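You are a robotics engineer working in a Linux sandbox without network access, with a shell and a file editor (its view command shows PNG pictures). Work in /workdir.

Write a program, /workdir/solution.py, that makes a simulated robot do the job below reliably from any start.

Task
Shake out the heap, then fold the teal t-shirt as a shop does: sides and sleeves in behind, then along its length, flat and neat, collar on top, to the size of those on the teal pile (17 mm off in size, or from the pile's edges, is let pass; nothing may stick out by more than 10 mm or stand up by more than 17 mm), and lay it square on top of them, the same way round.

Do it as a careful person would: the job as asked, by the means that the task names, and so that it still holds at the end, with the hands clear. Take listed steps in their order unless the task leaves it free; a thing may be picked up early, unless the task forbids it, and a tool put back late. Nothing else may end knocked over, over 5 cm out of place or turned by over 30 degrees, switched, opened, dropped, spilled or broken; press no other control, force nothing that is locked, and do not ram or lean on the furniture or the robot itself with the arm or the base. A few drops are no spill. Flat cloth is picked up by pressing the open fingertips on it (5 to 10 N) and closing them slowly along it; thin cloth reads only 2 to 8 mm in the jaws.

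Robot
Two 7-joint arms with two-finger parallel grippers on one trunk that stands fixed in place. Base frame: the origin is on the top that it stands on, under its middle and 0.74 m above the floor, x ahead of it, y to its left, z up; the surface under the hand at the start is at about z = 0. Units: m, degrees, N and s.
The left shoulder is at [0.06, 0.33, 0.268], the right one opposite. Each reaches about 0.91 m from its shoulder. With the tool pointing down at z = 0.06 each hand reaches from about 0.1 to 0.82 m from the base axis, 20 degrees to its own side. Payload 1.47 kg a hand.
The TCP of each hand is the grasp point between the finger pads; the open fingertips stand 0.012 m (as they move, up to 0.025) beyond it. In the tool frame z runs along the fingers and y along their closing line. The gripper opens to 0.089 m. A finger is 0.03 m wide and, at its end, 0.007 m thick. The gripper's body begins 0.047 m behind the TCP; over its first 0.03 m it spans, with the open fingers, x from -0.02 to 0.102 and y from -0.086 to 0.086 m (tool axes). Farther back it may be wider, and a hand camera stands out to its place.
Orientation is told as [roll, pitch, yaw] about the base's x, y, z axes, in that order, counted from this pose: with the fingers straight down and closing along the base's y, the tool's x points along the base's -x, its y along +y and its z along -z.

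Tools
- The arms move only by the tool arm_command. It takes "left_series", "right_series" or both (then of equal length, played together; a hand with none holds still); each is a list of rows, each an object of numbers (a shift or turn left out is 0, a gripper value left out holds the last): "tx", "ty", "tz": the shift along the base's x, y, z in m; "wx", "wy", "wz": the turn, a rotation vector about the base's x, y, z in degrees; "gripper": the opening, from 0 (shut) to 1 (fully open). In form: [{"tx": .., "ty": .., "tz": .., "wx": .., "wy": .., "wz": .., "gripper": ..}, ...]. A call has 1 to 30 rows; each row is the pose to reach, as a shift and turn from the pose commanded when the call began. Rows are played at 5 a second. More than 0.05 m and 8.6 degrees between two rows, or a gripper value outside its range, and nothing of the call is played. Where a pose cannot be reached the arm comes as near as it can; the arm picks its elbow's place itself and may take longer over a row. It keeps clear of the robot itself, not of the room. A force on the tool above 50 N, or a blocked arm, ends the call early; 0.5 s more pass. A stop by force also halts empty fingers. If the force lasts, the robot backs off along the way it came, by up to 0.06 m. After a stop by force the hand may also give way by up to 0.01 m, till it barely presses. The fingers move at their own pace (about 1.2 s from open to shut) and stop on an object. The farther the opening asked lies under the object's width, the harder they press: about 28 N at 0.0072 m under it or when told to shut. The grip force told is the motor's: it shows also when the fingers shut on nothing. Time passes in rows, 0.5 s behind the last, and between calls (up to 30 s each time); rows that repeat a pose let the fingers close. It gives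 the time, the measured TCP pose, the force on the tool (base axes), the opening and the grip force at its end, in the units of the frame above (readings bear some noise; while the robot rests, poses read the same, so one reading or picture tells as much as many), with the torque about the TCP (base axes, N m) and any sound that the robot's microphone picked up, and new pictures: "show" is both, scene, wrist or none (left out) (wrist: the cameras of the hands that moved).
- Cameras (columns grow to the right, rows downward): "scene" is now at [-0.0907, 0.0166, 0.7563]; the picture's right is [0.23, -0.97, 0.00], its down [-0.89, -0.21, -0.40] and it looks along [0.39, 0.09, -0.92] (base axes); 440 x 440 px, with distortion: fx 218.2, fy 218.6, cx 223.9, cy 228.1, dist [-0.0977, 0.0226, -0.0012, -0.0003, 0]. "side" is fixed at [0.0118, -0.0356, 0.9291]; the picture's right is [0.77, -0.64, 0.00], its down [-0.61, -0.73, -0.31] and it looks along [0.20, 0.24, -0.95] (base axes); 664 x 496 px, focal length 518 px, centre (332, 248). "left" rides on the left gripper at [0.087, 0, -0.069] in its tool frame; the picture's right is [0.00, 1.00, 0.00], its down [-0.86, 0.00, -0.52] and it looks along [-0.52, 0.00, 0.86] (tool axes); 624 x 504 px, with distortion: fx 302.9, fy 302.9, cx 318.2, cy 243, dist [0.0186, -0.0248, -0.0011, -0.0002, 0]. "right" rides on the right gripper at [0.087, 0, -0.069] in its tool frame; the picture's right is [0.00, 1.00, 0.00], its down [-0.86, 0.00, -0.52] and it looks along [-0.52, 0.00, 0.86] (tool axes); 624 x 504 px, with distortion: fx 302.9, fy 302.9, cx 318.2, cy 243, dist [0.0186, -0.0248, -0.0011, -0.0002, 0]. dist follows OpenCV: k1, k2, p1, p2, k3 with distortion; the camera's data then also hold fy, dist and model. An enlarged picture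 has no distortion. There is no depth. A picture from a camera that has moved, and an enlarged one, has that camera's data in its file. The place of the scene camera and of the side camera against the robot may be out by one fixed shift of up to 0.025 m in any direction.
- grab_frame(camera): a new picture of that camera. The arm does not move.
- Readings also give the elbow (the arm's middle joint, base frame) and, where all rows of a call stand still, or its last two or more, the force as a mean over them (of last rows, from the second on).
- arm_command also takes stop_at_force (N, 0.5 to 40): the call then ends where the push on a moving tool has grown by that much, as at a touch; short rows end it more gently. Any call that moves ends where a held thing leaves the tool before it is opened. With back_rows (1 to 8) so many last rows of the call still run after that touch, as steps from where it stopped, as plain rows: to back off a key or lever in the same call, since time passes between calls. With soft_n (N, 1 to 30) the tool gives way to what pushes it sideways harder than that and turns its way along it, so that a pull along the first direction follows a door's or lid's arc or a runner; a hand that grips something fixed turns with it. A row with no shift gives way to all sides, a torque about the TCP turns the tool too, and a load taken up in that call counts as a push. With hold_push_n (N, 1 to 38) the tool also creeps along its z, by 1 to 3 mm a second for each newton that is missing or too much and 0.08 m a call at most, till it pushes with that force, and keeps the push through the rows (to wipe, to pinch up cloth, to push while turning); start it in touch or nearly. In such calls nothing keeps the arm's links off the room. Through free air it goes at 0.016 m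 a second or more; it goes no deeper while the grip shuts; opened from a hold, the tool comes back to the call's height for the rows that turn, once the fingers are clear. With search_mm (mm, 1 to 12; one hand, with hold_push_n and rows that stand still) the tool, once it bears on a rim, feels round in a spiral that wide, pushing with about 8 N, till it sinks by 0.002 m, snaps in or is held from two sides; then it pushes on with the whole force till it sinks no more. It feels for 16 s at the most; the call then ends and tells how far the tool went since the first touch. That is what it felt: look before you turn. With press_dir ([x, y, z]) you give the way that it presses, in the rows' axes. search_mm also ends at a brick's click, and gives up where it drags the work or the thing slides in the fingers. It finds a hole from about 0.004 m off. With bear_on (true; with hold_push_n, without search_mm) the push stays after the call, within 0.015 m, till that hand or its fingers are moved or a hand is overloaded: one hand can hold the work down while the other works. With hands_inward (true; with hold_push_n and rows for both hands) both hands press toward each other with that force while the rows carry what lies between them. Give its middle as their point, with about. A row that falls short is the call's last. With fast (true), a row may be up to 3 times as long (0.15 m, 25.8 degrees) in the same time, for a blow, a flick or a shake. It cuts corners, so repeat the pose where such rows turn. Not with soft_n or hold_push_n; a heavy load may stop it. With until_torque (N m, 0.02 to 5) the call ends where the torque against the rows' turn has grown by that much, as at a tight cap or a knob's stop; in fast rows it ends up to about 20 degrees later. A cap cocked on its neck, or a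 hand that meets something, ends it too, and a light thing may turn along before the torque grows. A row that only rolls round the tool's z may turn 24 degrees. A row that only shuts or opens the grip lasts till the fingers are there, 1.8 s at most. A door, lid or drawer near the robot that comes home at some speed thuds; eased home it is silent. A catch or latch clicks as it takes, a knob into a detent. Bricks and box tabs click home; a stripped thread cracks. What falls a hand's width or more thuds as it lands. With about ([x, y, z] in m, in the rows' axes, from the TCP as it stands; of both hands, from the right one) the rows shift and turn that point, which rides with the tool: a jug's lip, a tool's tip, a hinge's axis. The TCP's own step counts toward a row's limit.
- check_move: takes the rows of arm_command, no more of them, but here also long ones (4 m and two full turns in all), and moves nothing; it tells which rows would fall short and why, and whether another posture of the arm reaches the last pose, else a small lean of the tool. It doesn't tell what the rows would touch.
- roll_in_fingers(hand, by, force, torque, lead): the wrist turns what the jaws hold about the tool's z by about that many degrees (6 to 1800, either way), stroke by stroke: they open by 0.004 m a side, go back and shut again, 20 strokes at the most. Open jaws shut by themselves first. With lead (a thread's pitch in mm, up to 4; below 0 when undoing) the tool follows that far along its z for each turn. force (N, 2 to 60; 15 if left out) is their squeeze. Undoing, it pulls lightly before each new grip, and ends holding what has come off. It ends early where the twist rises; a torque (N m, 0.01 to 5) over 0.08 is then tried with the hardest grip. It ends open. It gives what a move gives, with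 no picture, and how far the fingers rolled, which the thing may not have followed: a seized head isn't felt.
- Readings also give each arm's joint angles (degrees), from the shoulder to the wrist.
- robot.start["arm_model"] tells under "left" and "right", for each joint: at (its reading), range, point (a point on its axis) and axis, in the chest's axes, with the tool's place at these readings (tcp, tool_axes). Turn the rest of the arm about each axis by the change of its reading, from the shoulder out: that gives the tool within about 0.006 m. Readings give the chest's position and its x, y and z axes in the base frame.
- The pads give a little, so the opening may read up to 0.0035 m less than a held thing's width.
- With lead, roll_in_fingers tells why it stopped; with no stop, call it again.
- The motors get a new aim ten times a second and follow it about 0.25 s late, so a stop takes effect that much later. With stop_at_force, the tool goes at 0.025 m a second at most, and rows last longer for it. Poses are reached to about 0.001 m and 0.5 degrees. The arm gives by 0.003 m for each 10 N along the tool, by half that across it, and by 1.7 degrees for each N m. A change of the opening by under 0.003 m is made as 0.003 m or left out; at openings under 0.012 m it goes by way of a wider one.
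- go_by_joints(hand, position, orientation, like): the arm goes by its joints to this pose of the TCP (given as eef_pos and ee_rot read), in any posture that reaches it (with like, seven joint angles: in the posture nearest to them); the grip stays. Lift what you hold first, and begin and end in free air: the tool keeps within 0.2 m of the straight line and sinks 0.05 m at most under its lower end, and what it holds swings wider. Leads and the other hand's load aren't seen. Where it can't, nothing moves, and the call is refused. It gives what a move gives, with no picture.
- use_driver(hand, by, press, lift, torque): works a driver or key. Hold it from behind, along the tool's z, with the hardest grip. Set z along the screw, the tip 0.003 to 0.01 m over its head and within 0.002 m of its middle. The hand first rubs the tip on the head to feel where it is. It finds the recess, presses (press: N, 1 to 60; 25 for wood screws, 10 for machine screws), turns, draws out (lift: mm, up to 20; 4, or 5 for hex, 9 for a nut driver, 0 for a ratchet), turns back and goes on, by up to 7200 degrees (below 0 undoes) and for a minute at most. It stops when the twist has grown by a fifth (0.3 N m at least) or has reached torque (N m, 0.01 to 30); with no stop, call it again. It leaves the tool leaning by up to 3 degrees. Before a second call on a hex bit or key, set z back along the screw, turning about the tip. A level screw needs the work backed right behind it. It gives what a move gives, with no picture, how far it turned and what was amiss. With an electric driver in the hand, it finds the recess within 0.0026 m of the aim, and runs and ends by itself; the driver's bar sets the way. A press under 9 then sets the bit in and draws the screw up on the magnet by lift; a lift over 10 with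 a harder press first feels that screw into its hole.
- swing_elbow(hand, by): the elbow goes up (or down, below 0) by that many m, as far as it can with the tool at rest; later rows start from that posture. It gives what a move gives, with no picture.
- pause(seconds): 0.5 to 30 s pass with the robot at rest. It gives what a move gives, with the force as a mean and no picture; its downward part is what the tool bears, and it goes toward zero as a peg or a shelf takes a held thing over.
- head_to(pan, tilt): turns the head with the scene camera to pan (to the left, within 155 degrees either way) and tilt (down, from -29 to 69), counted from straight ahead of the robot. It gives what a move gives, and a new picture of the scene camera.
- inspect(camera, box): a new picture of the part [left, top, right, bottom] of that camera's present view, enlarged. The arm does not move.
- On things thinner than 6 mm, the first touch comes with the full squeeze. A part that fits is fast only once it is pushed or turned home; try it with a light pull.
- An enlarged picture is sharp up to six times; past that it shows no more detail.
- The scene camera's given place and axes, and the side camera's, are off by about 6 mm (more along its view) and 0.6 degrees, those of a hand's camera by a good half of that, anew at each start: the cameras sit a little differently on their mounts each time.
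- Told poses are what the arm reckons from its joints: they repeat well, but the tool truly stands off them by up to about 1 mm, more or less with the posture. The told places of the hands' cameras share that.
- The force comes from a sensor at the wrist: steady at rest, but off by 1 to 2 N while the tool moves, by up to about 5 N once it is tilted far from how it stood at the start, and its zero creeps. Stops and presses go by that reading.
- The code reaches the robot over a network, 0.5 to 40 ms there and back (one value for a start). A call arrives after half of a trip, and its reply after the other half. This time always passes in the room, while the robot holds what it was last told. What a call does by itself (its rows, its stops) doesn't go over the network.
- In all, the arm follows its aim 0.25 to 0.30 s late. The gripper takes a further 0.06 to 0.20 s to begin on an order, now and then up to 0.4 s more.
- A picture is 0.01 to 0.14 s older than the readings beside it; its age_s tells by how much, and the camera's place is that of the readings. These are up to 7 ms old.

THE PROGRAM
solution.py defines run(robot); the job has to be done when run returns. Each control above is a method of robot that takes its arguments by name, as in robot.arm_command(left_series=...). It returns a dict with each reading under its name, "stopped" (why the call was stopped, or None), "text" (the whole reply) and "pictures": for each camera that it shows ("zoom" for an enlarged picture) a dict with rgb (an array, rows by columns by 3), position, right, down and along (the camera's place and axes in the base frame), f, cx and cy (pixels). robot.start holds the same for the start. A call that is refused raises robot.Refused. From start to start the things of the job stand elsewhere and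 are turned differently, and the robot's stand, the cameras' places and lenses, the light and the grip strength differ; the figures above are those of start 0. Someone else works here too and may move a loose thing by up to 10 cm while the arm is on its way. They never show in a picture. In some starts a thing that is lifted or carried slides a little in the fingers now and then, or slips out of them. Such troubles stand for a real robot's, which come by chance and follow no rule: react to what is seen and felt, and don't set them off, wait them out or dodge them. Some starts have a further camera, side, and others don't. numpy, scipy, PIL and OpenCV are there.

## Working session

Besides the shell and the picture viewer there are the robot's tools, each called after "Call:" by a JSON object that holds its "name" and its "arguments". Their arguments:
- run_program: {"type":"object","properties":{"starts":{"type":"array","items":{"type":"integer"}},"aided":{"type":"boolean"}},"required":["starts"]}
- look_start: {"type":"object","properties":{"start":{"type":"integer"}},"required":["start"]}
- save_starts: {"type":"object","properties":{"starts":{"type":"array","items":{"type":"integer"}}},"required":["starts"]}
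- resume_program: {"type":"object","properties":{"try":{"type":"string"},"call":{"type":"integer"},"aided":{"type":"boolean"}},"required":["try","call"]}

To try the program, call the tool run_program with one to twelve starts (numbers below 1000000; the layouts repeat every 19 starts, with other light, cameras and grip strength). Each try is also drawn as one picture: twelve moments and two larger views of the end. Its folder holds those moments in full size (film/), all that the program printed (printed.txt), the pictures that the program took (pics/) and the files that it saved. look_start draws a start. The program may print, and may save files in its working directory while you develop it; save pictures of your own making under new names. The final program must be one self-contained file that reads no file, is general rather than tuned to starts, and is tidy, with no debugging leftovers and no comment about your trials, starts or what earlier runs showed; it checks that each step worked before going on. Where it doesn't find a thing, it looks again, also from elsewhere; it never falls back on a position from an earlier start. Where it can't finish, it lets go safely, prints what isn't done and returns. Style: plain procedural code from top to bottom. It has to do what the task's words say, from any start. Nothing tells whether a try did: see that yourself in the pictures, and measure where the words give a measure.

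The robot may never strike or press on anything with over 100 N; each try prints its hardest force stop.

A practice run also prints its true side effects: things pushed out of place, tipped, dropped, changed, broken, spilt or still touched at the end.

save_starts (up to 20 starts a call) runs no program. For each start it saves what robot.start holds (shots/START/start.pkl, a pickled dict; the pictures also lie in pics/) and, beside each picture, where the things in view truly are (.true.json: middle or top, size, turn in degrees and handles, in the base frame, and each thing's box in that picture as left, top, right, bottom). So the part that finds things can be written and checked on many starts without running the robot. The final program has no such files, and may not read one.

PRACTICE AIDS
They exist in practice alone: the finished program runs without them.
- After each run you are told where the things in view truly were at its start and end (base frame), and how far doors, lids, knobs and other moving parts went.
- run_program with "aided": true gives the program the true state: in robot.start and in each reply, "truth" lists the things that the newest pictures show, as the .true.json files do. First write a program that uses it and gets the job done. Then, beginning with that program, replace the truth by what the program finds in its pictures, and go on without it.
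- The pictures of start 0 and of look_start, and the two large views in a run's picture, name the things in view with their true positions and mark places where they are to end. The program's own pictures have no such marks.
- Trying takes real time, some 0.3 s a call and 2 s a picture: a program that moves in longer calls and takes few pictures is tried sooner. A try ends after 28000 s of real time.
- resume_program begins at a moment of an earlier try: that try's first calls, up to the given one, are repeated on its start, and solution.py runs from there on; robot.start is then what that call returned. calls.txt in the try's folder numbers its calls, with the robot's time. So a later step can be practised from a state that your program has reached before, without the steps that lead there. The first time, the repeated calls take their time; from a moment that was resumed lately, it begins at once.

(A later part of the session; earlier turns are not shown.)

```bash
cd /workdir && cat src/d_job.py | sed -n 1,560p
```

```text
# ---------------------------------------------------------------- looking about
def picture(robot, h, calibrate=False):
    reply = robot.grab_frame(camera=h)
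    truth(reply)  #dbg
    pic = reply['pictures'][h]
    if calibrate and opening(h) > FULL - 0.001:
        note_mount(h, pic)
    return dict(pic, position=pic['position'] + measured(h)[1] @ S['mount'][h])


def look_from_above(robot, points, height, hands=HANDS, sway=0.0):
    h, V = viewpoint(points, height, hands, sway)
    travel(robot, {h: V, OTHER[h]: resting(OTHER[h])} if len(hands) == 2 else {h: V}, FULL)
    return (h, V), picture(robot, h, calibrate=True)


def turn_head(robot, target):
    d = np.asarray(target) - S['head']
    reply = robot.head_to(pan=float(angle(d)), tilt=float(min(np.degrees(np.arctan2(-d[2], norm(d[:2]))), 66.0)))
    return take_reading(reply)['pictures']['scene']


def on_table(p, walls_only=False):
    """How far places lie inside the table's edges, or only inside its walls."""
    return np.min([offset - p @ normal for normal, offset, wall in S['edges'] if wall or not walls_only] + [0.95 - norm(p - [0.06, 0.0])], 0)


def off_pile(p):
    """How far places lie outside the pile."""
    if not S['pile']:
        return np.ones(np.shape(p)[:-1])
    pile = S['pile']
    return np.maximum(np.abs((p - pile['centre']) @ pile['up']) - pile['length'] / 2,
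                      np.abs((p - pile['centre']) @ left_of(pile['up'])) - pile['width'] / 2)


def off_clutter(p):
    """How far places lie from the other things on the table."""
    cells = np.clip(np.round((p - ROOM[0, 0]) / 0.01).astype(int), 0, len(ROOM) - 1)
    return S['clutter'][cells[..., 1], cells[..., 0]]


def obstacles(p):
    """How far places lie from the table's edges, the robot and the other things."""
    gaps = [offset - p @ normal - (0.035 if wall else 0.0) for normal, offset, wall in S['edges']]
    gaps += [norm(p - base) - 0.085 for base in BASE.values()] + [norm(p - [0.02, 0.0]) - 0.11]
    return np.min(gaps + [off_clutter(p) - 0.02], 0)


def clearance(p):
    """How far places lie from all that the spread shirt has to keep off."""
    return np.minimum(obstacles(p), off_pile(p) - 0.02)


def teal_patches(pic, G, z):
    return patches(opened((sample(pic, tealness(pic), G, z) > 0.06) & (on_table(G) > -0.06) & (off_pile(G) > 0.012), 3), G)


def head_search(robot):
    """Rough place of the loose shirt, from the head."""
    travel(robot, {h: resting(h) for h in HANDS}, FULL)
    for a in (0, 50, -50):
        pic = turn_head(robot, np.r_[0.4 * unit(a), 0])
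        found = patches((sample(pic, tealness(pic), ROOM, 0.02) > 0.06) & (on_table(ROOM) > -0.05) & (off_pile(ROOM) > 0.05), ROOM)
        if found:
            return widened(found[0], 0.04)
    raise Spoilt('the shirt is nowhere to be seen')


def widened(o, by):
    return o + by * normed(o - middle(o))


def see_shirt(robot, name='', z=0.003):
    """A picture of the whole shirt from above, and its outline."""
    if S['seen'] is None:
        for attempt in range(4):
            _, pic = look_from_above(robot, S['shirt'], np.clip(0.3 + 0.45 * np.ptp(S['shirt'], axis=0).max(), 0.4, 0.53))
            G = grid(middle(S['shirt']), 0.45, 0.002)
            found = teal_patches(pic, G, z)
            if not found:
                S['shirt'] = head_search(robot)
                continue
            o = found[0]
            keep(name, pic, o, z)  #dbg
            cut = filled(o, G) & grown(sample(pic, past_fingers(pic), G, z) < 0.5, 3)
            S['shirt'], S['seen'] = np.vstack([o] + [ring(p, 0.06) for p in G[cut][::10]]), (pic, o)
            if not cut.any() or attempt > 1:
                break
    if S['seen'] is None:
        raise Spoilt('the shirt is nowhere to be seen')
    return S['seen']


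def relief(robot, view, centre, low, high, name=''):
    """Two pictures from either side of a viewpoint, a grid over a place and the heights there."""
    h, V = view
    aside = np.r_[0.035 * unit(V[3] + 90), 0, 0, 0, 0]
    if norm((V + aside - S['aim'][h])[:2]) > norm((V - aside - S['aim'][h])[:2]):
        aside = -aside
    travel(robot, {h: V + aside, OTHER[h]: resting(OTHER[h])}, FULL)
    pics = [picture(robot, h)]
    glide(robot, {h: S['aim'][h] - 2 * aside}, {h: S['aim'][h] - 2 * aside})
    pics.append(picture(robot, h))
    G = grid(centre, 0.18, 0.001)
    H = heights(pics, G, low - 0.006, high)
    keep_relief(name, pics, G, H, low)  #dbg
    return pics, G, H


def pile_in(pic, near, top):
    """The pile's place, direction and size, if it shows in this picture."""
    G = grid(near, 0.4, 0.002)
    found = patches(opened((sample(pic, tealness(pic), G, top - 0.005) > 0.06) & (on_table(G) > -0.06), 3), G, 0.025)
    for o in sorted(found, key=lambda o: norm(middle(o) - near)):
        pose = print_pose(pic, o, top)
        if pose and area(o) < 0.06 and area(o) > 0.85 * np.prod(cv2.minAreaRect(o.astype(np.float32))[1]):
            disc, up = pose
            up = up * np.sign(up @ S['pile']['up'] if S['pile'] else extent(o, disc, up, 0.05) - extent(o, disc, -up, 0.05))
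            if S['piled']:
                up = unit(straightest(o, angle(up), 15))
            back, left, right = (extent(o, disc, u, 0.05) for u in (-up, left_of(up), -left_of(up)))
            front = ((o - disc) @ up).max()
            return dict(centre=disc + (front - back) / 2 * up + (left - right) / 2 * left_of(up), up=up, length=front + back + 0.01, width=left + right + 0.007)


def note_clutter(view):
    """Adds the things that a view shows on the table, apart from the teal ones, to the map of distances from them."""
    table = view['seen'] & (on_table(ROOM) > 0.04)
    teal = np.any([filled(cv2.convexHull(o.astype(np.float32))[:, 0], ROOM) for o in patches(view['teal'], ROOM, 0.001)] + [view['teal']], 0)
    if (table & ~teal).sum() > 300:
        clutter = opened(table & ~teal & (view['warm'] > np.median(view['warm'][table & ~teal]) + 0.6), 4)
        S['clutter'] = np.minimum(S['clutter'], cv2.distanceTransform((~clutter).astype(np.uint8), cv2.DIST_L2, 5) * 0.01)
        log('clutter', clutter.sum(), *((ROOM[clutter].min(0), ROOM[clutter].max(0)) if clutter.any() else ())) if clutter.any() else 0  #dbg


PILE_TOP = 0.04       # till it is measured


def find_pile(robot, guesses, unseen=None):
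    """Looks at the likely places, then at the parts of the table not yet seen, till the pile is found."""
    guesses, unseen = list(guesses), on_table(ROOM) > 0.08 if unseen is None else unseen
    for _ in range(6):
        target = guesses.pop(0) if guesses else ROOM[np.unravel_index(blur(unseen, 9).argmax(), unseen.shape)]
        stand, pic = look_from_above(robot, ring(target, 0.16), 0.4, sway=0.035)
        view = top_view(pic, past_fingers(pic) & past_robot(pic))
        note_clutter(view)
        unseen = unseen & ~view['seen'] & (norm(ROOM - target) > 0.1)
        save('search', pic['rgb'][::2, ::2, ::-1])  #dbg
        pile = pile_in(pic, target, S['pile'].get('top', PILE_TOP) + 0.025 * S['piled'])
        if pile:
            log('pile', {k: np.round(v, 3).tolist() for k, v in pile.items()}, round(angle(pile['up']), 1))  #dbg
            S['pile'] = dict(S['pile'] or dict(pile, top=PILE_TOP), centre=pile['centre'], up=pile['up'], view=stand)
            S['pushed'] = False
            return pile
        guesses += [middle(o) for o in patches(view['teal'] & (on_table(ROOM) > 0), ROOM, 0.008)
                    if min(norm(middle(o) - p) for p in [target] + guesses) > 0.05 and norm(middle(o) - middle(S['shirt'])) > 0.15]
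    raise Halt('the pile is nowhere to be seen')


def gauge_pile(robot):
    """Measures the pile's height, and with it its place and size anew."""
    pile = S['pile']
    pics, G, H = relief(robot, pile['view'], pile['centre'], 0.0, 0.09, 'pile')
    pile['top'] = float(np.median(H[norm(G - pile['centre']) < 0.07]))
    seen = [pile_in(pic, pile['centre'], pile['top']) or pile for pic in pics]
    pile.update({key: np.mean([one[key] for one in seen], 0) for key in ('centre', 'up', 'length', 'width')})
    log('gauged', {k: np.round(v, 3).tolist() for k, v in pile.items() if k != 'view'}, round(angle(pile['up']), 1))  #dbg


def survey(robot):
    """Finds the table's edges, the heap, the pile and the other things."""
    pics = robot.start['pictures']
    S['head'] = np.array(pics['scene']['position'])
    for h in HANDS:
        note_mount(h, pics[h])
    heads = [pics['scene']] + [turn_head(robot, np.r_[0.3 * unit(a), 0]) for a in (65, -40)]
    heads = [top_view(pic, past_robot(pic)) for pic in heads]
    hands = [top_view(pics[h], past_robot(pics[h]) & past_fingers(pics[h])) for h in HANDS]
    S['edges'] = table_edges(heads, hands, np.array([0.25, 0.1]))
    inside = on_table(ROOM) > 0
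    teal = patches(heads[0]['teal'] & inside, ROOM, 0.0015) or patches(np.any([v['teal'] for v in heads + hands], 0) & inside, ROOM, 0.0015)
    if not teal:
        raise Spoilt('no teal cloth is to be seen')
    prints = [np.sum(filled(o, ROOM) & ~heads[0]['teal']) > 25 for o in teal]
    loose = int(np.argmin(prints))
    S['shirt'] = ring(middle(teal[loose]), 0.16)
    seen = np.any([v['seen'] for v in heads + hands], 0)
    S['clutter'] = np.ones(ROOM.shape[:2])
    for view in heads:
        note_clutter(view)
    log('shirt', [np.round(middle(o), 2) for o in teal], prints)  #dbg
    for h in HANDS[::-1]:
        jump(robot, h, resting(h))
    unseen = (on_table(ROOM) > 0.08) & ~seen & (np.min([norm(ROOM - p) for p in (*BASE.values(), [0, 0])], 0) > 0.14)
    find_pile(robot, [middle(o) for k, o in enumerate(teal) if k != loose and area(o) > 0.015], unseen)
    gauge_pile(robot)


# ---------------------------------------------------------------- shaking out
BODY_WIDTH, BODY_LENGTH, SHOULDER_LENGTH = 0.32, 0.43, 0.406       # the last is taken 0.09 m beside the middle
FOOTPRINT = np.array([(s, side * t) for side in (1, -1) for s, t in ((-0.22, 0.0), (-0.22, 0.08), (-0.22, 0.16), (-0.15, 0.16), (-0.08, 0.16), (0.0, 0.165),
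                                                                     (0.07, 0.2), (0.125, 0.2), (0.17, 0.13), (0.215, 0.05))])
HIGH = 0.37
# Places along the spread shirt and heights of the hands as they lay it by its sleeves, and by its hem.
BY_SLEEVES = ((-0.1, 0.355), (-0.2, 0.35), (-0.18, 0.30), (-0.075, 0.18), (0.045, 0.04), (0.11, 0.006))
BY_HEM = ((-0.17, 0.08), (-0.05, 0.3), (0.08, 0.45), (0.23, 0.445), (0.19, 0.40), (0.06, 0.25), (-0.1, 0.06), (-0.2, 0.006))


def footprint(centre, e):
    return centre + FOOTPRINT[:, :1] * e + FOOTPRINT[:, 1:] * left_of(e)


def working_room(centre, e):
    """How much room (below 0) the hands lack to lay the shirt out at this place and make its folds there."""
    d = left_of(e)
    def room(folds, spins):
        ways = [arc((centre + s0 * e + t0 * d, centre + s1 * e + t1 * d, along, 0.01), 3, 0.5, 0) for s0, t0, s1, t1, along in folds]
        return max(share_out(ways, 12, spins)[0], -0.03)
    needed = [room([(-0.228, t, 0.17, t, d) for t in (0.072, -0.072)], NO_SPINS) + 0.004]
    needed += [room([(0.1, side * 0.2, 0.1, -side * 0.01, e), (-0.2, side * 0.155, -0.2, side * 0.04, e)], CORNER_SPINS) for side in (1, -1)]
    for half, stroke in ((0.235, BY_SLEEVES[1::2]), (0.145, BY_HEM[3::2])):
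        needed += [min(slack(h, V), norm(V[:2] - BASE[h]) - 0.14) for s, z in stroke for h, V in holding([(centre + s * e, z)], S['sign'] * e, half)[0].items()]
    log('   place', np.round(centre, 2), round(angle(e)), np.round(needed, 3)) if P.get('v') else 0  #dbg
    return min(min(needed) - 0.016, 0)


def work_place():
    """Middle and direction for the spread shirt. It is turned over on its way to the pile, so its collar points against the pile's."""
    S['sign'] = -1 if S['pile']['up'][0] > 0 else 1
    C = ROOM[(on_table(ROOM) > 0.15) & (ROOM[..., 0] > 0.25)]
    options = []
    for a in np.arange(-40.0, 41.0, 10.0):
        e, across = S['sign'] * unit(a), unit(a + 90)
        reach = np.array([norm(C + s * e + side * 0.07 * across - BASE[h]) for s in (-0.21, 0.2) for h, side in zip(HANDS, (1, -1))])
        sides = np.max([np.min([np.maximum(norm(C + 0.1 * e + 0.2 * side * across - BASE[h]), norm(C - 0.2 * e + 0.15 * side * across - BASE[OTHER[h]]))
                                for h in HANDS], 0) for side in (1, -1)], 0)
        clear = np.minimum(*(clearance(C[:, None] + k * footprint(0, e)).min(1) for k in (1, 0.5)))
        score = (np.minimum(clear, 0.015) + 0.2 * np.minimum(reach.min(0) - 0.28, 0) - 0.15 * np.maximum(np.maximum(reach.max(0), sides), 0.74)
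                 - 2e-4 * abs(a) - 3e-4 * max(abs(wrap(angle(-e) - angle(S['pile']['up']))) - 35, 0))
        for _ in range(4):
            k = np.argmax(score + 0.01 * clear - 0.02 * reach.max(0))
            options.append((score[k], C[k], e))
            score[norm(C - C[k]) < 0.016] = -1
    best = None
    for bound, centre, e in sorted(options, key=lambda option: -option[0])[:14]:
        if best is None or bound > best[0] + 0.002:
            score = bound + working_room(centre, e)
            best = (score, centre, e) if best is None or score > best[0] else best
    log('work place', np.round(best[1], 3), round(angle(best[2])), round(best[0], 3))  #dbg
    return best[1:]


def shaking_place():
    """Where the shirt is held up: over the work place, and turned so that the head sees one of its faces."""
    centre, e = S['place']
    view = angle(centre - S['head'][:2])
    return centre, unit(np.clip(angle(S['sign'] * e), view - 25, view + 25))


def end_of(o, tip, toward):
    """A place to pinch at a tip of the cloth, and the way inward from it."""
    q = o[norm(o - tip) < 0.035].mean(0)
    inward = normed(toward - q)
    return q + 0.006 * inward, inward


SPINS = (0.0, 30.0, -30.0, 60.0, -60.0)
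CORNER_SPINS = (0.0,), (0.0, 25.0, -25.0, 50.0, -50.0)


def end_stance(q, inward):
    return np.array([[q[0], q[1], 0.002, angle(inward), 0, 0]])


def reach_ends(ends, orders=(HANDS, HANDS[::-1])):
    """The room and the stances for taking two ends of the cloth at once and lifting them."""
    options = []
    for order in orders:
        room, ways = share_out([end_stance(*end) for end in ends], spins=(SPINS, SPINS), orders=[order])
        grips = {h: V[0] for h, V in ways.items()}
        options.append((min(room, room_along(lifting(grips)[0]) + 0.012) if room > 0 else room, grips))
    return max(options, key=lambda option: option[0])


def pinch_ends(robot, ends, orders=(HANDS, HANDS[::-1]), least=0.005):
    """Takes two ends of the cloth at once, if there is room for that."""
    room, grips = reach_ends(ends, orders)
    log('both ends: room', round(room, 3), {h: np.round(V, 2).tolist() for h, V in grips.items()})  #dbg
    if room > least:
        pinch(robot, grips, {h: inward for h, (_, inward) in zip(grips, ends)}, 0.03, push=6.0)
    return room > least


def draw_out(robot, ends):
    """Takes one end with one hand and draws the cloth out in a line, then takes the end that trails with the other. Tells whether there was room."""
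< truncated lines 299-307 >
...oms, 0.04) + 0.03 * u @ u[8])
        across = side * left_of(ahead)
        aloft = [np.r_[end, 0.3], np.r_[centre - 0.15 * across, 0.38], np.r_[centre - 0.02 * across, 0.25], np.r_[centre + 0.24 * across, 0.06]]
        for bound, way, cam, behind in ((rooms[k], [np.r_[goals[k], 0.06]], V[0, 3], goals[k] + 0.3 * normed(end - goals[k])),
                                        (0.01 - 1e-3 * norm(end - BASE[h]), aloft, np.clip(V[0, 3], -60, 60), centre - 0.16 * across)):
            way = [V[0], raised(V[0], 0.035) - np.r_[0.03 * inward, 0, 0, 0, 0], *free_way(h, through(way, 0.09), cam)]
            free = room_along([{h: W, OTHER[h]: resting(OTHER[h])} for W in way]) + 0.008
            options.append((min(room, bound, free), h, way, inward, behind))
    room, h, way, inward, behind = max(options, key=lambda option: option[0])
    goal, second = way[-1][:2], OTHER[h]
    log('draw', h, np.round(goal, 3), round(room, 3), len(way))  #dbg
    if room < 0:
        return False
    travel(robot, {h: raised(way[0], HOVER), second: resting(second)}, 0.03)
    pinch(robot, {h: way[0]}, {h: inward}, 0.03, push=5.5)
    glide(robot, *[{h: W} for W in way[1:]])
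    _, pic = look_from_above(robot, ring(behind, 0.17), 0.42, [second])
    found = teal_patches(pic, grid(behind, 0.4, 0.002), 0.003)
    if not found or opening(h) < 0.001:
        raise Halt('the shirt slipped from the hand')
    o = found[0]
    keep('dragged', pic, o, 0.003)  #dbg
    q, inward = end_of(o, o[norm(o - goal).argmax()], goal)
    V, rooms, costs = postures(second, end_stance(q, inward), 25, SPINS)
    rooms = np.minimum(rooms, apart(limbs(second, V[:, 0])[0], limbs(h, S['aim'][h])[0]))
    if rooms.max() < 0.005:
        raise Halt('the trailing end is out of reach')
    pinch(robot, {second: V[np.argmax(rooms - costs), 0]}, {second: inward}, 0.03, push=5.5)
    return True


def sleeve_directions(o):
    """If an outline is that of the open shirt, the two directions in which its sleeves lie farthest."""
    centre = filled(o, ROOM)
    misfits = {a: np.mean([abs(depth_in(o, p)) for p in footprint(ROOM[centre].mean(0), unit(a))]) for a in range(0, 360, 10)}
    e = unit(min(misfits, key=misfits.get))
    log('misfit', round(min(misfits.values()), 3), round(angle(e)))  #dbg
    return [0.3 * e + left_of(e), 0.3 * e - left_of(e)] if min(misfits.values()) < 0.018 else []


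def take_heap(robot):
    """Takes two ends of the cloth: its sleeves if they show, else the end that lies farthest in the likely direction, or those farthest apart."""
    _, o = see_shirt(robot, 'heap')
    free = o[off_pile(o) > 0.04]
    if not len(free):
        raise Spoilt('the shirt lies too near to the pile')
    def ends_at(*tips):
        return [end_of(o, tip, middle(o)) for tip in (*tips, free[norm(free - tips[0]).argmax()])[:2]]
    tips = [free[(free @ u).argmax()] for u in sleeve_directions(o) or S['likely']] or [free[norm(free[:, None] - free).max(1).argmax()]]
    S['likely'] = []
    if not (pinch_ends(robot, ends_at(*tips)) or draw_out(robot, ends_at(*tips)) or draw_out(robot, ends_at(free[norm(free - S['place'][0]).argmin()]))):
        raise Spoilt('the shirt is out of reach')


def lay_aside(robot, h):
    """Draws what hangs from a hand out in a line over the work place, and lets go of it."""
    grip(robot, [OTHER[h]], 0.04)
    past_slips(robot, {OTHER[h]: raised(S['aim'][OTHER[h]], 0.01)})
    travel(robot, {OTHER[h]: resting(OTHER[h])}, FULL)
    centre, ahead = shaking_place()
    options = []
    for u in unit(np.arange(0.0, 360.0, 30.0)):
        way = free_way(h, through([S['aim'][h][:3], np.r_[S['aim'][h][:2], 0.33], np.r_[centre - 0.2 * u, 0.36], np.r_[centre + 0.22 * u, 0.02]], 0.07))[1:]
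        way[:, 3] += np.linspace(S['aim'][h][3] - way[0, 3], 0, len(way))
        room = room_along([{h: V, OTHER[h]: S['aim'][OTHER[h]]} for V in way])
        clear = clearance(centre + np.outer([-0.25, 0, 0.25], u)).min()
        options.append((min(room, 0.02) + 0.3 * min(clear, 0.05) - 0.008 * abs(u @ ahead) - 2e-4 * len(way), way, u))
    _, way, u = max(options, key=lambda option: option[0])
    log('lay aside', h, round(angle(u)), round(_, 3))  #dbg
    S['shirt'] = np.vstack([ring(centre + k * u, 0.1) for k in (-0.2, 0.17)])
    past_slips(robot, *[{h: V} for V in way])
    grip(robot, [h], 0.04)


def holding(marks, ahead, half, cams=(None, None), spacing=0.04):
    """Legs for both hands, side by side, through marks (place, height)."""
    points = through([np.r_[p, z] for p, z in marks], spacing)
    ways = [free_way(h, points + np.r_[side * half * left_of(ahead), 0], cam) for h, side, cam in zip(HANDS, (1, -1), cams)]
    return [dict(zip(HANDS, pair)) for pair in zip(*ways)]


def lifting(grips):
    """Legs that bring both hands from their grips to holding the shirt up, their half distance and their cameras' directions there."""
    centre, ahead = shaking_place()
    turn = wrap(angle(left_of(ahead)) - angle(grips['left'] - grips['right']))
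    cams = []
    for h, side in zip(HANDS, (1, -1)):
        az = angle(centre + side * 0.2 * left_of(ahead) - BASE[h])
        cams.append(az + np.clip(grips[h][3] + turn - az, -100, 100))
    half = np.clip(norm(grips['left'][:2] - grips['right'][:2]) / 2, 0.12, 0.19)
    return [{h: raised(grips[h], 0.05) for h in HANDS}] + holding([(centre, 0.25), (centre, HIGH)], ahead, half, cams, 0.2), half, cams


def lettering(rgb, G):
    """How plainly pale lettering shows under the disc, in an upright view of the hanging shirt (G: sideways, downward)."""
    r, g, b = blur(rgb, 0.8).transpose(2, 0, 1)
    found = patches(opened(tealness(dict(rgb=rgb)) > 0.025, 5), G)
    if not found:
        return 0.0
    o = found[0]
    top = np.mean([o[np.argmin(o[:, 1] + 3 * np.abs(o[:, 0] - t)), 1] for t in (-0.1, 0.1)])
    inside = filled(cv2.convexHull(o.astype(np.float32))[:, 0], G) & (np.abs(G[..., 0]) < 0.1) & (np.abs(G[..., 1] - top - 0.08) < 0.075)
    disc = opened(inside & (r > 1.4 * b) & (r > 1.3 * np.median(r[inside])), 7)
    x, bottom = (np.median(G[disc][:, 0]), G[disc][:, 1].max()) if disc.any() else (0.0, top + 0.02)
    bright, pale = (cv2.morphologyEx(image, cv2.MORPH_TOPHAT, np.ones((17, 1), np.uint8)) for image in (np.log(r + 5), 3 * r / (g + 5)))
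    band = (np.abs(G[..., 1] - bottom - 0.024) < 0.022) & (np.abs(G[..., 0] - x) < 0.05) & ~grown(disc, 7)
    return np.median((np.minimum(bright, pale) * band).max(0)[band.any(0)])


def front_shows(robot):
    """Whether the front of the held shirt faces the head."""
    centre, ahead = shaking_place()
    G = grid([0.0, 0.1], 0.2, 0.002)
    places = np.dstack([centre + G[..., :1] * left_of(ahead), HIGH - G[..., 1]])
    pic = turn_head(robot, np.r_[centre, HIGH - 0.15])
    uv = np.clip(project(pic, places).reshape(-1, 2), 0, np.array(pic['rgb'].shape[1::-1]) - 1)
    pic = robot.inspect(camera='scene', box=[int(a) for a in np.r_[uv.min(0), uv.max(0)]])['pictures']['zoom']
    rgb = sample(pic, pic['rgb'], places[..., :2], places[..., 2])
    save('hang', rgb[..., ::-1])  #dbg
    log('lettering', round(lettering(rgb, G), 2))  #dbg
    return lettering(rgb, G) > 0.27


def hold_up(robot):
    """Lifts the shirt by the two ends held, stretches it and shakes it. Returns the hands' half distance and their cameras' directions."""
    centre, ahead = shaking_place()
    legs, half, cams = lifting(S['aim'])
    glide(robot, *legs)
    slackened = force('right') - force('left')
    pull = 0.0
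    while half < 0.29 and pull < 1.6:
        half += 0.02 if pull < 0.5 else 0.01
        glide(robot, *holding([(centre, HIGH)], ahead, half, cams))
        pull = (force('right') - force('left') - slackened)[:2] @ left_of(ahead) / 2
    log('stretch', round(half, 3), round(pull, 1))  #dbg
    if pull < 1.0:
        raise Halt('the shirt is not held by both hands')
    half -= 0.006
    top = holding([(centre, HIGH)], ahead, half, cams)[0]
    low = {h: V + np.r_[0.02 * ahead, -0.07, 0, 0, 0] for h, V in top.items()}
    glide(robot, low, top, low, top, step=0.14, turn=24, fast=True)
    return half, cams


def setting_down(line, u, order, half):
    """Legs that turn the held shirt till its ends lie on a line, the first hand's farther along u, and set them down."""
    centre, ahead = shaking_place()
    side = 1 if order == HANDS else -1
    turn = wrap(angle(side * u) - angle(left_of(ahead)))
    legs = [dict(S['aim'])]
    for k, z, apart_by in ((0.25, 0.33, min(half, 0.18)), (0.6, 0.25, min(half, 0.18)), (0.9, 0.16, half), (1.0, 0.05, half), (1.0, 0.01, half)):
        cams = [S['aim'][h][3] + k * (wrap(angle(line + (1 if h == order[0] else -1) * half * u - BASE[h])) - S['aim'][h][3]) for h in HANDS]
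        legs += holding([(centre + k * (line - centre), z)], unit(angle(ahead) + k * turn), apart_by, cams)
    return legs


def change_hands(robot, taut):
    """Turns the shirt round: sets the sleeves down, one beyond the other, and takes each with the other hand. Tells whether there was room."""
    centre, _ = shaking_place()
    options = []
    for shift, swing, half in itertools.product(grid([0, 0], 0.06, 0.06).reshape(-1, 2), (0, -12, 12), np.unique(np.minimum([0.2, 0.17], taut - 0.005))):
        line = centre + shift
        u = unit(angle(line - [0.06, 0.0]) + swing)
        clear = clearance(line + np.outer([-half, 0, half], u)).min()
        reach = max(norm(line + half * u - base) for base in BASE.values())
        options.append((min(clear - 0.04, 0) - 0.2 * max(reach, 0.72) - 0.05 * abs(line[1]) + 0.2 * half - 2e-4 * abs(swing), line, u, half))
    best = None
    for bound, line, u, half in sorted(options, key=lambda option: -option[0])[:10]:
        for order in (HANDS, HANDS[::-1]):
            if best is None or bound + 0.016 > best[0]:
                legs = setting_down(line, u, order, half)
                room = room_along(legs)
                if best is None or bound + room > best[0]:
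                    room = min(room, reach_ends([(line + half * u, -u), (line - half * u, u)], [order[::-1]])[0], 0.016)
                    best = (bound + room, legs, u, order, room) if best is None or bound + room > best[0] else best
    _, legs, u, order, room = best
    log('change hands: room', round(room, 3), order, {h: np.round(V, 2).tolist() for h, V in legs[-1].items()}, S['last']['time'])  #dbg
    if room < -0.003:
        return False
    past_slips(robot, *legs[1:])
    tips = [S['aim'][h][:2] for h in order]
    past_slips(robot, dict(S['aim'], gap=0.025, rows=3), {h: raised(V, 0.06) for h, V in S['aim'].items()})
    S['shirt'], S['seen'] = np.vstack([ring(p, r) for p, r in zip(tips + [np.mean(tips, 0)], (0.04, 0.04, 0.17))]), None
    _, o = see_shirt(robot, 'turned')
    ends = [end_of(o, o[np.argmax(o @ (side * u) - norm(o - tip))], middle(o)) for tip, side in zip(tips, (1, -1))]
    if not pinch_ends(robot, ends, [order[::-1]], 0.0):
        raise Spoilt('the sleeves are out of reach')
    return True


def spread(robot):
    """Holds the shirt up by its sleeves, shakes it and lays it face down."""
    take_heap(robot)
    half, cams = hold_up(robot)
    wrong_side = S.pop('face up', False) or half > 0.175 and front_shows(robot) != (S['sign'] < 0)
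    if wrong_side and change_hands(robot, half):
        half, cams = hold_up(robot)
    centre, e = S['place']
    cams = [cam + wrap(angle(S['sign'] * e) - angle(shaking_place()[1])) for cam in cams]
    past_slips(robot, *holding([(centre + s * e, height) for s, height in BY_SLEEVES], S['sign'] * e, half, cams), step=0.049)
    tell('laid')  #dbg
    grip(robot, HANDS, 0.03)
    S['shirt'], S['seen'], S['e'] = footprint(centre + 0.04 * e, e) + np.outer(FOOTPRINT[:, 1] * (FOOTPRINT[:, 0] > 0) * 0.2, left_of(e)), None, e
    S['likely'] = [-e]


def lay_by_hem(robot):
    """Lifts the shirt by the corners of its hem, so that the collar falls open, and lays it out."""
    pic, o = see_shirt(robot, 'first')
    sign = S['sign']
    across = sign * left_of(S['e'])
    corners = [o[(o @ (side * 0.8 * across - S['e'])).argmax()] for side in (1, -1)]
    across = normed(corners[0] - corners[1])
    inward = -sign * left_of(across)
    log('hem', round(norm(corners[0] - corners[1]), 3), np.round(corners, 3).tolist(), 'area', round(area(o), 4))  #dbg
    body = [np.mean(corners, 0) + s * inward + t * across for s in (0.03, 0.08, 0.13) for t in (-0.11, -0.05, 0.0, 0.05, 0.11)]
    if abs(norm(corners[0] - corners[1]) - BODY_WIDTH) > 0.05 or area(o) < 0.07 or min(depth_in(o, p) for p in body) < 0:
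        raise Spoilt('the hem does not lie open')
    spots = [corner + P['hem_in'] * inward - side * 0.02 * across for corner, side in zip(corners, (1, -1))]
    room, ways = share_out([np.array([[*q, 0.002, angle(across), 0, 0]]) for q in spots], orders=[HANDS], spins=[(0.0, 15.0, -15.0)] * 2)
    log('hem room', round(room, 3), {h: np.round(V[0], 3).tolist() for h, V in ways.items()})  #dbg
    if room < 0:
        raise Spoilt('the hem is out of reach')
    pinch(robot, {h: V[0] for h, V in ways.items()}, {h: inward for h in HANDS}, 0.026, push=5.5)
    centre, e = S['place']
    half = norm(spots[0] - spots[1]) / 2
    cams = [S['aim'][h][3] + wrap(angle(e) - angle(inward)) for h in HANDS]
    glide(robot, {h: raised(V, 0.03) for h, V in S['aim'].items()},
          *holding([(centre + s * e, z) for s, z in BY_HEM], sign * e, half + P['taut'], cams, P['speed']), step=0.049)
    tell('laid')  #dbg
    clear = {h: V - np.r_[0.015 * e, 0, 0, 0, 0] for h, V in S['aim'].items()}
    glide(robot, dict(S['aim'], gap=0.02, rows=3), dict(clear, rows=2), {h: raised(V, 0.05) for h, V in clear.items()})
    S['shirt'], S['seen'], S['e'] = footprint(centre, e), None, e
    S['likely'] = [e]


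# ---------------------------------------------------------------- folding
def arc(fold, count, rise, scoop):
    """Stances that take an edge over. At first the fingers lean toward the way they go, by scoop."""
    p, q, along, z = fold
    k = np.linspace(0, 1, count)[:, None]
    u, r = normed(q - p), norm(q - p) / 2
    return np.c_[p + u * r * (1 - np.cos(np.pi * k)), 0.001 + (z - 0.001) * k + rise * r * np.sin(np.pi * k),
                 np.full(count, angle(along)), u * scoop * (1 - k)]


def turn_over(robot, folds, gap=0.03, push=7.0, rise=0.45, scoop=0.0, wipe=(0.025, 0.0), spins=NO_SPINS):
    """Takes one or two edges over, each (from, to, the edge's direction, height to let go at). Tells whether there was room."""
    def wiped(V, onward):
        return V + np.r_[wipe[0] * onward, wipe[1], 0, 0, 0]
    ways = [arc(fold, 5, rise, scoop) for fold in folds]
    room, ways = share_out([np.vstack([V, wiped(V[-1], normed(V[-1, :2] - V[0, :2]))]) for V in ways], spins=spins)
    log('turn over: room', round(room, 3), {h: (np.round(V[0], 3).tolist(), np.round(V[-1], 3).tolist()) for h, V in ways.items()})  #dbg
    if room < -0.003:
```

```bash
cd /workdir && sed -n 296,310p src/d_job.py; echo ......; sed -n 560,830p src/d_job.py
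```

```text
def draw_out(robot, ends):
    """Takes one end with one hand and draws the cloth out in a line, then takes the end that trails with the other. Tells whether there was room."""
    centre, ahead = shaking_place()
    options = []
    for (h, side), ((end, inward), (other, _)) in itertools.product(zip(HANDS, (1, -1)), (ends, ends[::-1])):
        V, room, _ = (best[0] for best in postures(h, end_stance(end, inward), 1, SPINS))
        u = unit(angle(end - other) + np.arange(-40.0, 41.0, 5.0))
        goals, tails = other + 0.5 * u, other + 0.18 * u
        rooms = np.min([clearance(other + k * u) + 0.08 - 0.2 * k for k in (0.25, 0.4, 0.5)] + [norm(goals - base) - 0.3 for base in BASE.values()]
                       + [0.72 - norm(tails - BASE[OTHER[h]]), 0.65 - norm(goals - BASE[h]), 0.1 * side * u[:, 1]], 0)
        k = np.argmax(np.minimum(rooms, 0.04) + 0.03 * u @ u[8])
        across = side * left_of(ahead)
        aloft = [np.r_[end, 0.3], np.r_[centre - 0.15 * across, 0.38], np.r_[centre - 0.02 * across, 0.25], np.r_[centre + 0.24 * across, 0.06]]
        for bound, way, cam, behind in ((rooms[k], [np.r_[goals[k], 0.06]], V[0, 3], goals[k] + 0.3 * normed(end - goals[k])),
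......
    if room < -0.003:
        return False
    onward = {h: normed(q - p) for h, (p, q, _, _) in zip(ways, folds)}
    pinch(robot, {h: V[0] for h, V in ways.items()}, onward, gap, push)
    count = int(max(norm(q - p) for p, q, _, _ in folds) / 0.02) + 4
    rows = {h: np.c_[arc(fold, count, rise, 0)[:, :3], np.linspace(V[0, 3:], V[-1, 3:], count)] for fold, (h, V) in zip(folds, ways.items())}
    legs = [{h: V[i] for h, V in rows.items()} for i in range(1, count)]
    past_slips(robot, *legs)
    tell('over', list(ways))  #dbg
    clear = {h: wiped(V, onward[h]) for h, V in legs[-1].items()}
    past_slips(robot, dict(legs[-1], gap=0.02, rows=3), dict(clear, rows=2), {h: raised(V, 0.05) for h, V in clear.items()})
    return True


def check_open(robot):
    """Makes sure that the shirt lies open and face down, and notes its middle line."""
    pic, o = see_shirt(robot, 'open')
    m, e, width = body_frame(o, S['e'])
    d = left_of(e)
    lengths = [extent(o, m + side * 0.09 * d, e) for side in (1, -1)]
    sleeves = [o[((o - m) @ (side * d + 0.1 * e)).argmax()] for side in (1, -1)]  #dbg
    log('open', round(angle(e)), np.round(m, 3), 'width', round(width, 3), 'lengths', np.round(lengths, 3), round(((o - m) @ e).max(), 3), 'sleeves', np.round((sleeves - m) @ d, 3), 'area', round(area(o), 4))  #dbg
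    if abs(width - BODY_WIDTH) > 0.025 or min(lengths) < SHOULDER_LENGTH - 0.05:
        raise Spoilt('the shirt does not lie open')
    if sum(map(area, printed(pic, o, 0.003))) > 0.002:
        S['face up'] = True
        raise Spoilt('the shirt lies face up')
    neck = np.mean([o[np.argmax(o @ e - (side * (o - m) @ d < 0))] for side in (1, -1)], 0)
    log('neck', np.round((neck - m) @ d, 3))  #dbg
    S['hem'], S['e'] = m, normed(0.3 * e + 0.7 * normed(neck - m))


def fold_side(robot, out, lines):
    """Folds a side onto the back, on a line that lies so far out from the middle at the hem and at the sleeve."""
    m, e = S['hem'], S['e']
    def over(s, t, z, onward=0.0):
        crease = np.interp(s, (0.03, 0.32), lines + P['side_c'])
        return m + s * e + t * out, m + (s + onward) * e + (2 * crease - t) * out, e, z
    for attempt in range(4):
        _, o = see_shirt(robot, 'side', z=0.006)
        s, t = (o - m) @ e, (o - m) @ out
        log('side', np.round(lines, 3), np.round([extent(o, m + k * e, out) - np.interp(k, (0.03, 0.32), lines) for k in (0.02, 0.07, 0.13, 0.2, 0.26, 0.32, 0.36)], 3),  #dbg
            'other', np.round([extent(o, m + k * e, -out) for k in (0.02, 0.2, 0.32)], 3))  #dbg
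        if t.max() < lines[1] + 0.035:
            return
        whole = min(extent(o, m + k * e, out, 0.015) for k in (0.03, 0.3)) > lines.max() + 0.035
        near = norm(o - o[np.argmax(t - 0.3 * np.abs(s - 0.32) * whole)]) < 0.02
        sleeve = s[near].mean(), t[near].mean() - P['side_in']
        if whole:
            corner = 0.02 - extent(o, m + (t[s < 0.05].max() - 0.025) * out, -e)
            both = [over(*sleeve, P['sleeve_z']), over(corner, extent(o, m + corner * e, out) - 0.006, 0.008)]
        if not (whole and turn_over(robot, both, spins=CORNER_SPINS, **P['side'])):
            if not turn_over(robot, [over(*sleeve, 0.012, P['slant'] * 2 * (sleeve[1] - lines[1]) * whole)], **P['side']):
                raise Spoilt('a side is out of reach')
    raise Spoilt('a side stays out')


def fold_first_side(robot):
    fold_side(robot, left_of(S['e']), (S['pile']['width'] - np.array(P['narrower'])) / 2)
    S['likely'] = []


def fold_second_side(robot):
    """Folds the other side, at the pile's width from where the first fold has come to lie."""
    _, o = see_shirt(robot, 'side', z=0.006)
    m, e = S['hem'], S['e']
    widths = S['pile']['width'] - np.array(P['narrower'])
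    folded = np.array([np.mean([extent(o, m + s * e, left_of(e)) for s in places]) for places in ((0.02, 0.04), (0.26, 0.3, 0.34))])
    fold_side(robot, -left_of(e), widths - np.clip(folded, widths / 2 - 0.015, widths / 2 + 0.015))


def fold_length(robot):
    """Folds the hem over toward the collar."""
    _, o = see_shirt(robot, 'strip', z=0.006)
    e = min(unit(angle(S['e']) + np.arange(-15.0, 15.1, 0.25)), key=lambda u: np.ptp(o @ left_of(u)))
    d, c = left_of(e), middle(o)
    back, top = extent(o, c, -e, 0.07), ((o - c) @ e).max()
    if abs(top + back - S['pile']['length']) < 0.04:
        return
    places = c + np.outer([0.02 - back, -0.08, 0.0, top - 0.14, top - 0.1, top - 0.06], e)
    sides = np.array([[extent(o, p, side * d) for side in (1, -1)] for p in places])
    widths, hem = sides.sum(1), places[0] + sides[0] @ [0.5, -0.5] * d
    log('strip widths', np.round(widths, 3), 'middles', np.round(sides @ [0.5, -0.5], 3), 'length', round(top + back, 3), 'all', round(np.ptp(o @ d), 3), round(wrap(angle(e) - angle(S['e'])), 1))  #dbg
    if np.abs(widths - S['pile']['width']).max() > 0.05 or top + back < BODY_LENGTH - 0.06:
        raise Spoilt('the sides are not folded in evenly')
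    line = ((o - hem) @ e).max() - S['pile']['length'] + P['shorter']
    def over(t):
        s = 0.004 - extent(o, hem + t * d, -e, 0.015)
        return hem + s * e + t * d, hem + (2 * line - s - P['len_c']) * e + t * d, d, 0.016
    folds = [over(side * max(widths[0] / 2 - P['len_in'], 0.066)) for side in (1, -1)]
    if not any(turn_over(robot, folds, spins=(spins, spins), **P['len']) for spins in ((0.0, 12.0, -12.0), CORNER_SPINS[1])):
        raise Spoilt('the hem is out of reach')
    S['shirt'], S['e'] = widened(o[(o - hem) @ e > line], 0.02), e
    if P['rounds'] >= 0:  #dbg
        centre = middle(S['shirt'])  #dbg
        pics, G, H = relief(robot, viewpoint(ring(centre, 0.16), 0.35, sway=0.035), centre, 0.0, 0.07, 'packet')  #dbg


# ---------------------------------------------------------------- onto the pile
def packet(o, e):
    """Middle of the fold, direction to the collar, length and width of the folded shirt."""
    e = unit(straightest(o, angle(e), 25))
    d, c = left_of(e), middle(o)
    c = c - (extent(o, c, -e, 0.06) - 0.04) * e
    sides = extent(o, c, d, 0.025), extent(o, c, -d, 0.025)
    fold = c - 0.04 * e + (sides[0] - sides[1]) / 2 * d
    return fold, e, ((o - fold) @ e).max(), np.ptp(o @ d)


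# Share of the way to the pile and height as the folded shirt is lifted; way along the pile and height as it is laid; both in its own lengths.
LIFT = np.array([(0, 0), (0, 0.2), (0.02, 0.6), (0.12, 0.95), (0.33, 1.22), (0.66, 1.3)])
LAY = np.array([(1.07, 1.1), (1.07, 0.96), (0.87, 0.76), (0.69, 0.56), (0.5, 0.37), (0.33, 0.21), (0.16, 0.07), (0, 0), (-0.09, 0.02)])


def carrying_way(fold, e, length, centre, up, rough=False):
    """The room and both hands' stances for lifting the folded shirt by its fold and laying it, collar first, on a pile."""
    start = np.r_[fold + P['c_in'] * e, 0.001, angle(e), 0, 0]
    end = np.r_[centre - ((S['pile']['length'] + length) / 4 - P['bite']) * up, S['pile']['top'] + P['c_z'], angle(e) + wrap(angle(-up) - angle(e)), 0, 0]
    options = []
    for tip in (0, 15, 30) if up[0] < 0 else (0,):
        lay = end + np.c_[LAY[:, :1] * (length - 0.01) * up, LAY[:, 1] * (length - 0.015), np.zeros(len(LAY)),
                          np.maximum(tip, np.clip(1.15 - 1.3 * LAY[:, :1], 0, 1) * P['tip']) * up]
        lift = start + LIFT[:, :1] * (lay[0] - start)
        lift[:, 2] = start[2] + LIFT[:, 1] * length
        way = np.vstack([lift, lay])[[0, 3, 6, 10, 14] if rough else slice(None)]
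        half = P['c_half'] + P['c_taut'] * (way[:, 2:3] > 0.01)
        ways = [way + np.c_[side * S['sign'] * half * unit(way[:, 3] + 90), np.tile([0, 90.0, 0, 0], (len(way), 1))] for side in (1, -1)]
        room, ways = share_out(ways, keep=12 if rough else 30, orders=[HANDS], leans=STEADY_LEAN if rough else SLOW_LEAN)
        options.append((room - 1e-4 * tip, room, ways))
    return max(options, key=lambda option: option[0])[1:]


def slide(centre, heading, goal, turn, count):
    """Places and headings of a thing that slides on an arc to a goal while it turns evenly."""
    f = np.linspace(0, 1, count)
    turn = np.asarray(turn, float)[..., None] + 1e-3
    chord = (goal - centre) @ [1, 1j]
    way = (np.exp(1j * np.radians(turn) * f) - 1) / (np.exp(1j * np.radians(turn)) - 1) * chord[..., None]
    return centre[..., None, :] + np.stack([way.real, way.imag], -1), np.asarray(heading)[..., None] + turn * f


RIM = np.array([(a, b) for a in (-0.5, -0.25, 0, 0.25, 0.5) for b in (-0.5, -0.25, 0, 0.25, 0.5) if 0.5 in (abs(a), abs(b))])
NOWHERE = np.array([9.0, 9.0])


def sliding_room(start, goals, turns, shirt):
    """The room that the pile has at the end of slides, beside the folded shirt's middle; -1 where it would get too near to something on the way."""
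    centres, headings = slide(*start, goals, turns, 7)
    up = unit(headings)[..., None, :]
    rim = centres[..., None, :] + RIM[:, :1] * S['pile']['length'] * up + RIM[:, 1:] * S['pile']['width'] * left_of(up)
    rooms = np.minimum(obstacles(rim) + 0.02, norm(rim - shirt) - 0.15).min(-1)
    return np.where(rooms.min(-1) > np.minimum(rooms[..., 0] - 0.003, 0.008), rooms[..., -1], -1.0)


def finger_places(laden):
    """Pairs of places on the pile's rim, along and across it, where the open fingers can push: on one edge, or astride a corner.
    With the shirt on top they keep off the corners of its thick end."""
    half = np.array([S['pile']['length'], S['pile']['width']]) / 2
    corners = np.array([(1, 1), (1, -1), (-1, 1), (-1, -1)])[:2 if laden else 4]
    return np.array([half * corner - FULL * corner * unit(cant) * np.eye(2) for corner in corners for cant in (25, 45, 65)]
                    + [half * side + np.outer([aside + FULL / 2, aside - FULL / 2], left_of(side))
                       for side in unit(np.arange(0, 360, 90)) for aside in (0, 0.028, -0.028)])


def steering(fingers, start, goal, turn):
    """The direction in which fingers at these places push, and how far (degrees) a slide of the pile is from slipping off them."""
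    (centre, heading), n = start, normed(left_of(fingers[1] - fingers[0]))
    n = angle(-n * np.sign(n @ fingers[0]))
    course = angle(goal - centre) - heading - turn / 2
    levers = unit(course) @ left_of(fingers).T - np.asarray(0.0064 * np.radians(turn) / (norm(goal - centre) + 1e-6))[..., None]
    grip_angle = 20 if round(n) % 90 == 0 else 50
    return n, np.minimum(480 * np.minimum(levers.max(-1), -levers.min(-1)), grip_angle - np.abs(wrap(course - n)))


def push_risks(start, goals, turns, shirt):
    """For each pair of finger places, the risks in pushing the pile to some goals; 1 where it or the hand would lack room.
    The folded shirt's middle is NOWHERE when it lies on the pile."""
    centres, headings = slide(*start, goals, turns, 7)
    up, free = unit(headings), sliding_room(start, goals, turns, shirt) > -1
    risks = []
    for fingers in finger_places(shirt is NOWHERE):
        n, margin = steering(fingers, start, goals, turns)
        k = np.flatnonzero(free & (margin > -4))
        hand, u = centres[k] + fingers[:, 0].mean() * up[k] + fingers[:, 1].mean() * left_of(up[k]), unit(headings[k] + n)
        wrist = {h: norm(hand - 0.085 * u - BASE[h]) for h in HANDS}
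        room = np.max([np.min([wrist[h] - 0.25, 0.7 - wrist[h], wrist[OTHER[h]] - 0.19, norm(hand - 0.05 * u - shirt) - 0.15], (0, 2)) for h in HANDS], 0)
        room = np.minimum(room, on_table(hand[:, 0] - (0.165 if shirt is NOWHERE else 0.1) * u[:, 0], walls_only=True) - 0.025)
        risks.append(np.ones(len(free)))
        risks[-1][k] = np.where(room > 0, 1e-4 * np.maximum(12 - margin[k], 0) ** 2 + 0.4 * np.maximum(0.015 - room, 0), 1.0)
    return np.array(risks)


def pushing_way(fingers, goal, turn):
    """The room, the hand and its stances for pushing the pile to a goal by its lowest shirt, with the open fingertips just off the table."""
    centres, headings = slide(*pile_pose(), goal, turn, 9)
    places = centres + fingers[:, 0].mean() * unit(headings) + fingers[:, 1].mean() * unit(headings + 90)
    headings = headings + steering(fingers, pile_pose(), goal, turn)[0]
    u, options = unit(headings), []
    for h, (rank, lean), cam in itertools.product(HANDS, enumerate((10.0, 6.0, 13.0)), (180.0,) if S['piled'] else (180.0, 0.0)):
        c, s = unit(lean)
        tips = places - (0.015 * c * (1 + min(6 * s, 1)) - 0.0125 * s) * u
        V = np.c_[tips, np.full(len(u), 0.003 - 0.0125 * c), headings, lean * u]
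        V[:, 3] += stance(h, tips[0], 0, headings[0] + cam)[3] - headings[0]
        V = np.vstack([V[0] - np.r_[0.035 * u[0], 0, 0, 0, 0], V])
        room = min(slack_alone(h, np.vstack([V, raised(V[[0, -1]], 0.11)])).min(), off_clutter(V[:, :2]).min() - 0.04)
        options.append((min(room, 0.008) + 0.1 * min(room, ENOUGH) - 0.001 * rank + 1e-5 * cam, room, h, V))
    return max(options, key=lambda option: option[0])[1:]


def pile_pose():
    return S['pile']['centre'], angle(S['pile']['up'])


def poses_near(centre, heading, radius, cell, turns):
    """Places on the table within the arms' reach, each with some headings."""
    places = grid(centre, radius, cell)
    places = places[(obstacles(places) > 0.04) & (np.min([norm(places - base) for base in BASE.values()], 0) < 0.6)]
    return np.repeat(places, len(turns), 0), heading + np.tile(turns, len(places))


def next_push(goals, headings, costs, shirt):
    """The hand and its stances for the first of one or two pushes that take the pile most surely to one of some goals, each with its cost."""
    start = centre, heading = pile_pose()
    risks = push_risks(start, goals, wrap(headings - heading), shirt) + costs
    places, turned = poses_near(centre, heading, 0.48, 0.03, np.arange(-60.0, 61.0, 15.0))
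    first = push_risks(start, places, turned - heading, shirt)
    places, turned, first = places[first.min(0) < 1], turned[first.min(0) < 1], first[:, first.min(0) < 1]
    best = np.argsort(costs)[:60:3]
    second = np.min([push_risks((places, turned), goals[k], wrap(headings[k] - turned), shirt).min(0) + costs[k] for k in best], 0)
    risks = np.c_[risks, first + np.minimum(second, 0.04 + 0.1 * norm(places - goals[best[0]])) + 0.012]
    goals, turns = np.vstack([goals, places]), wrap(np.r_[headings, turned] - heading)
    risks += 0.005 * norm(goals - centre) + 1e-5 * np.abs(turns) + (norm(goals - centre) < 0.015)
    for i, k in np.argwhere(risks < 1)[np.argsort(risks[risks < 1])][:600]:
        fingers = finger_places(shirt is NOWHERE)[i]
        room, h, way = pushing_way(fingers, goals[k], turns[k])
        if room > 0.002:
            log('push', h, 'room', round(room, 3), 'risk', round(risks[i, k], 4), 'via' * int(k >= len(costs)), np.round(goals[k], 3), round(heading + turns[k]),  #dbg
                'fingers', np.round(fingers.mean(0), 3), np.round(steering(fingers, start, goals[k], turns[k])), S['last']['time'])  #dbg
            S['plan'] = goals[k], heading + turns[k]  #dbg
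            return h, way
    raise Halt('the pile cannot be pushed to where it has to go')


def astray(places, headings):
    """How far the pile is from where it lay, with a turn counted as a shift."""
    home, heading = S.get('home') or pile_pose()
    return np.hypot(norm(places - home), 0.0015 * wrap(headings - heading))


def homes(cell, step):
    """Places and headings at which the pile counts as lying where it lay, and their costs."""
    places, headings = poses_near(*(S.get('home') or pile_pose()), 0.02, cell, np.arange(-15.0, 15.1, step))
    misses = astray(places, headings)
    return places[misses < 0.029], headings[misses < 0.029], 0.3 * misses[misses < 0.029]


def landings(fold, e, length):
    """Places and headings at which both hands can lay the shirt on the pile, and their costs, the way back included."""
    centre, heading = pile_pose()
    places, headings = poses_near(centre, angle(-e), 0.6, 0.025, np.arange(-75.0, 76.0, 15.0))
    reach = np.array([norm(places + k * length / 2 * unit(headings) - base) for k in (1, -1) for base in BASE.values()])
    fit = (reach.max(0) < 0.82) & (reach.min(0) > 0.17) & (sliding_room((places, headings), places, 0 * headings, fold + length / 2 * e) > 0.015)
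    places, headings = places[fit], headings[fit]
    costs = np.min([np.minimum(push_risks((places, headings), goal, wrap(end - headings), NOWHERE).min(0), 0.025) + cost
                    for goal, end, cost in zip(*homes(0.02, 7.5))], 0) + 0.03 * norm(places - centre) + 5e-5 * np.abs(wrap(headings - heading))
    best = np.argsort(costs)[:250]
    rooms = np.array([carrying_way(fold, e, length, places[k], unit(headings[k]), True)[0] for k in best])
    best, rooms = best[rooms > 0.006], rooms[rooms > 0.006]
    if not len(best):
        raise Halt('the pile cannot be brought within reach')
    return places[best], headings[best], costs[best] + 0.8 * np.maximum(0.02 - rooms, 0)
```

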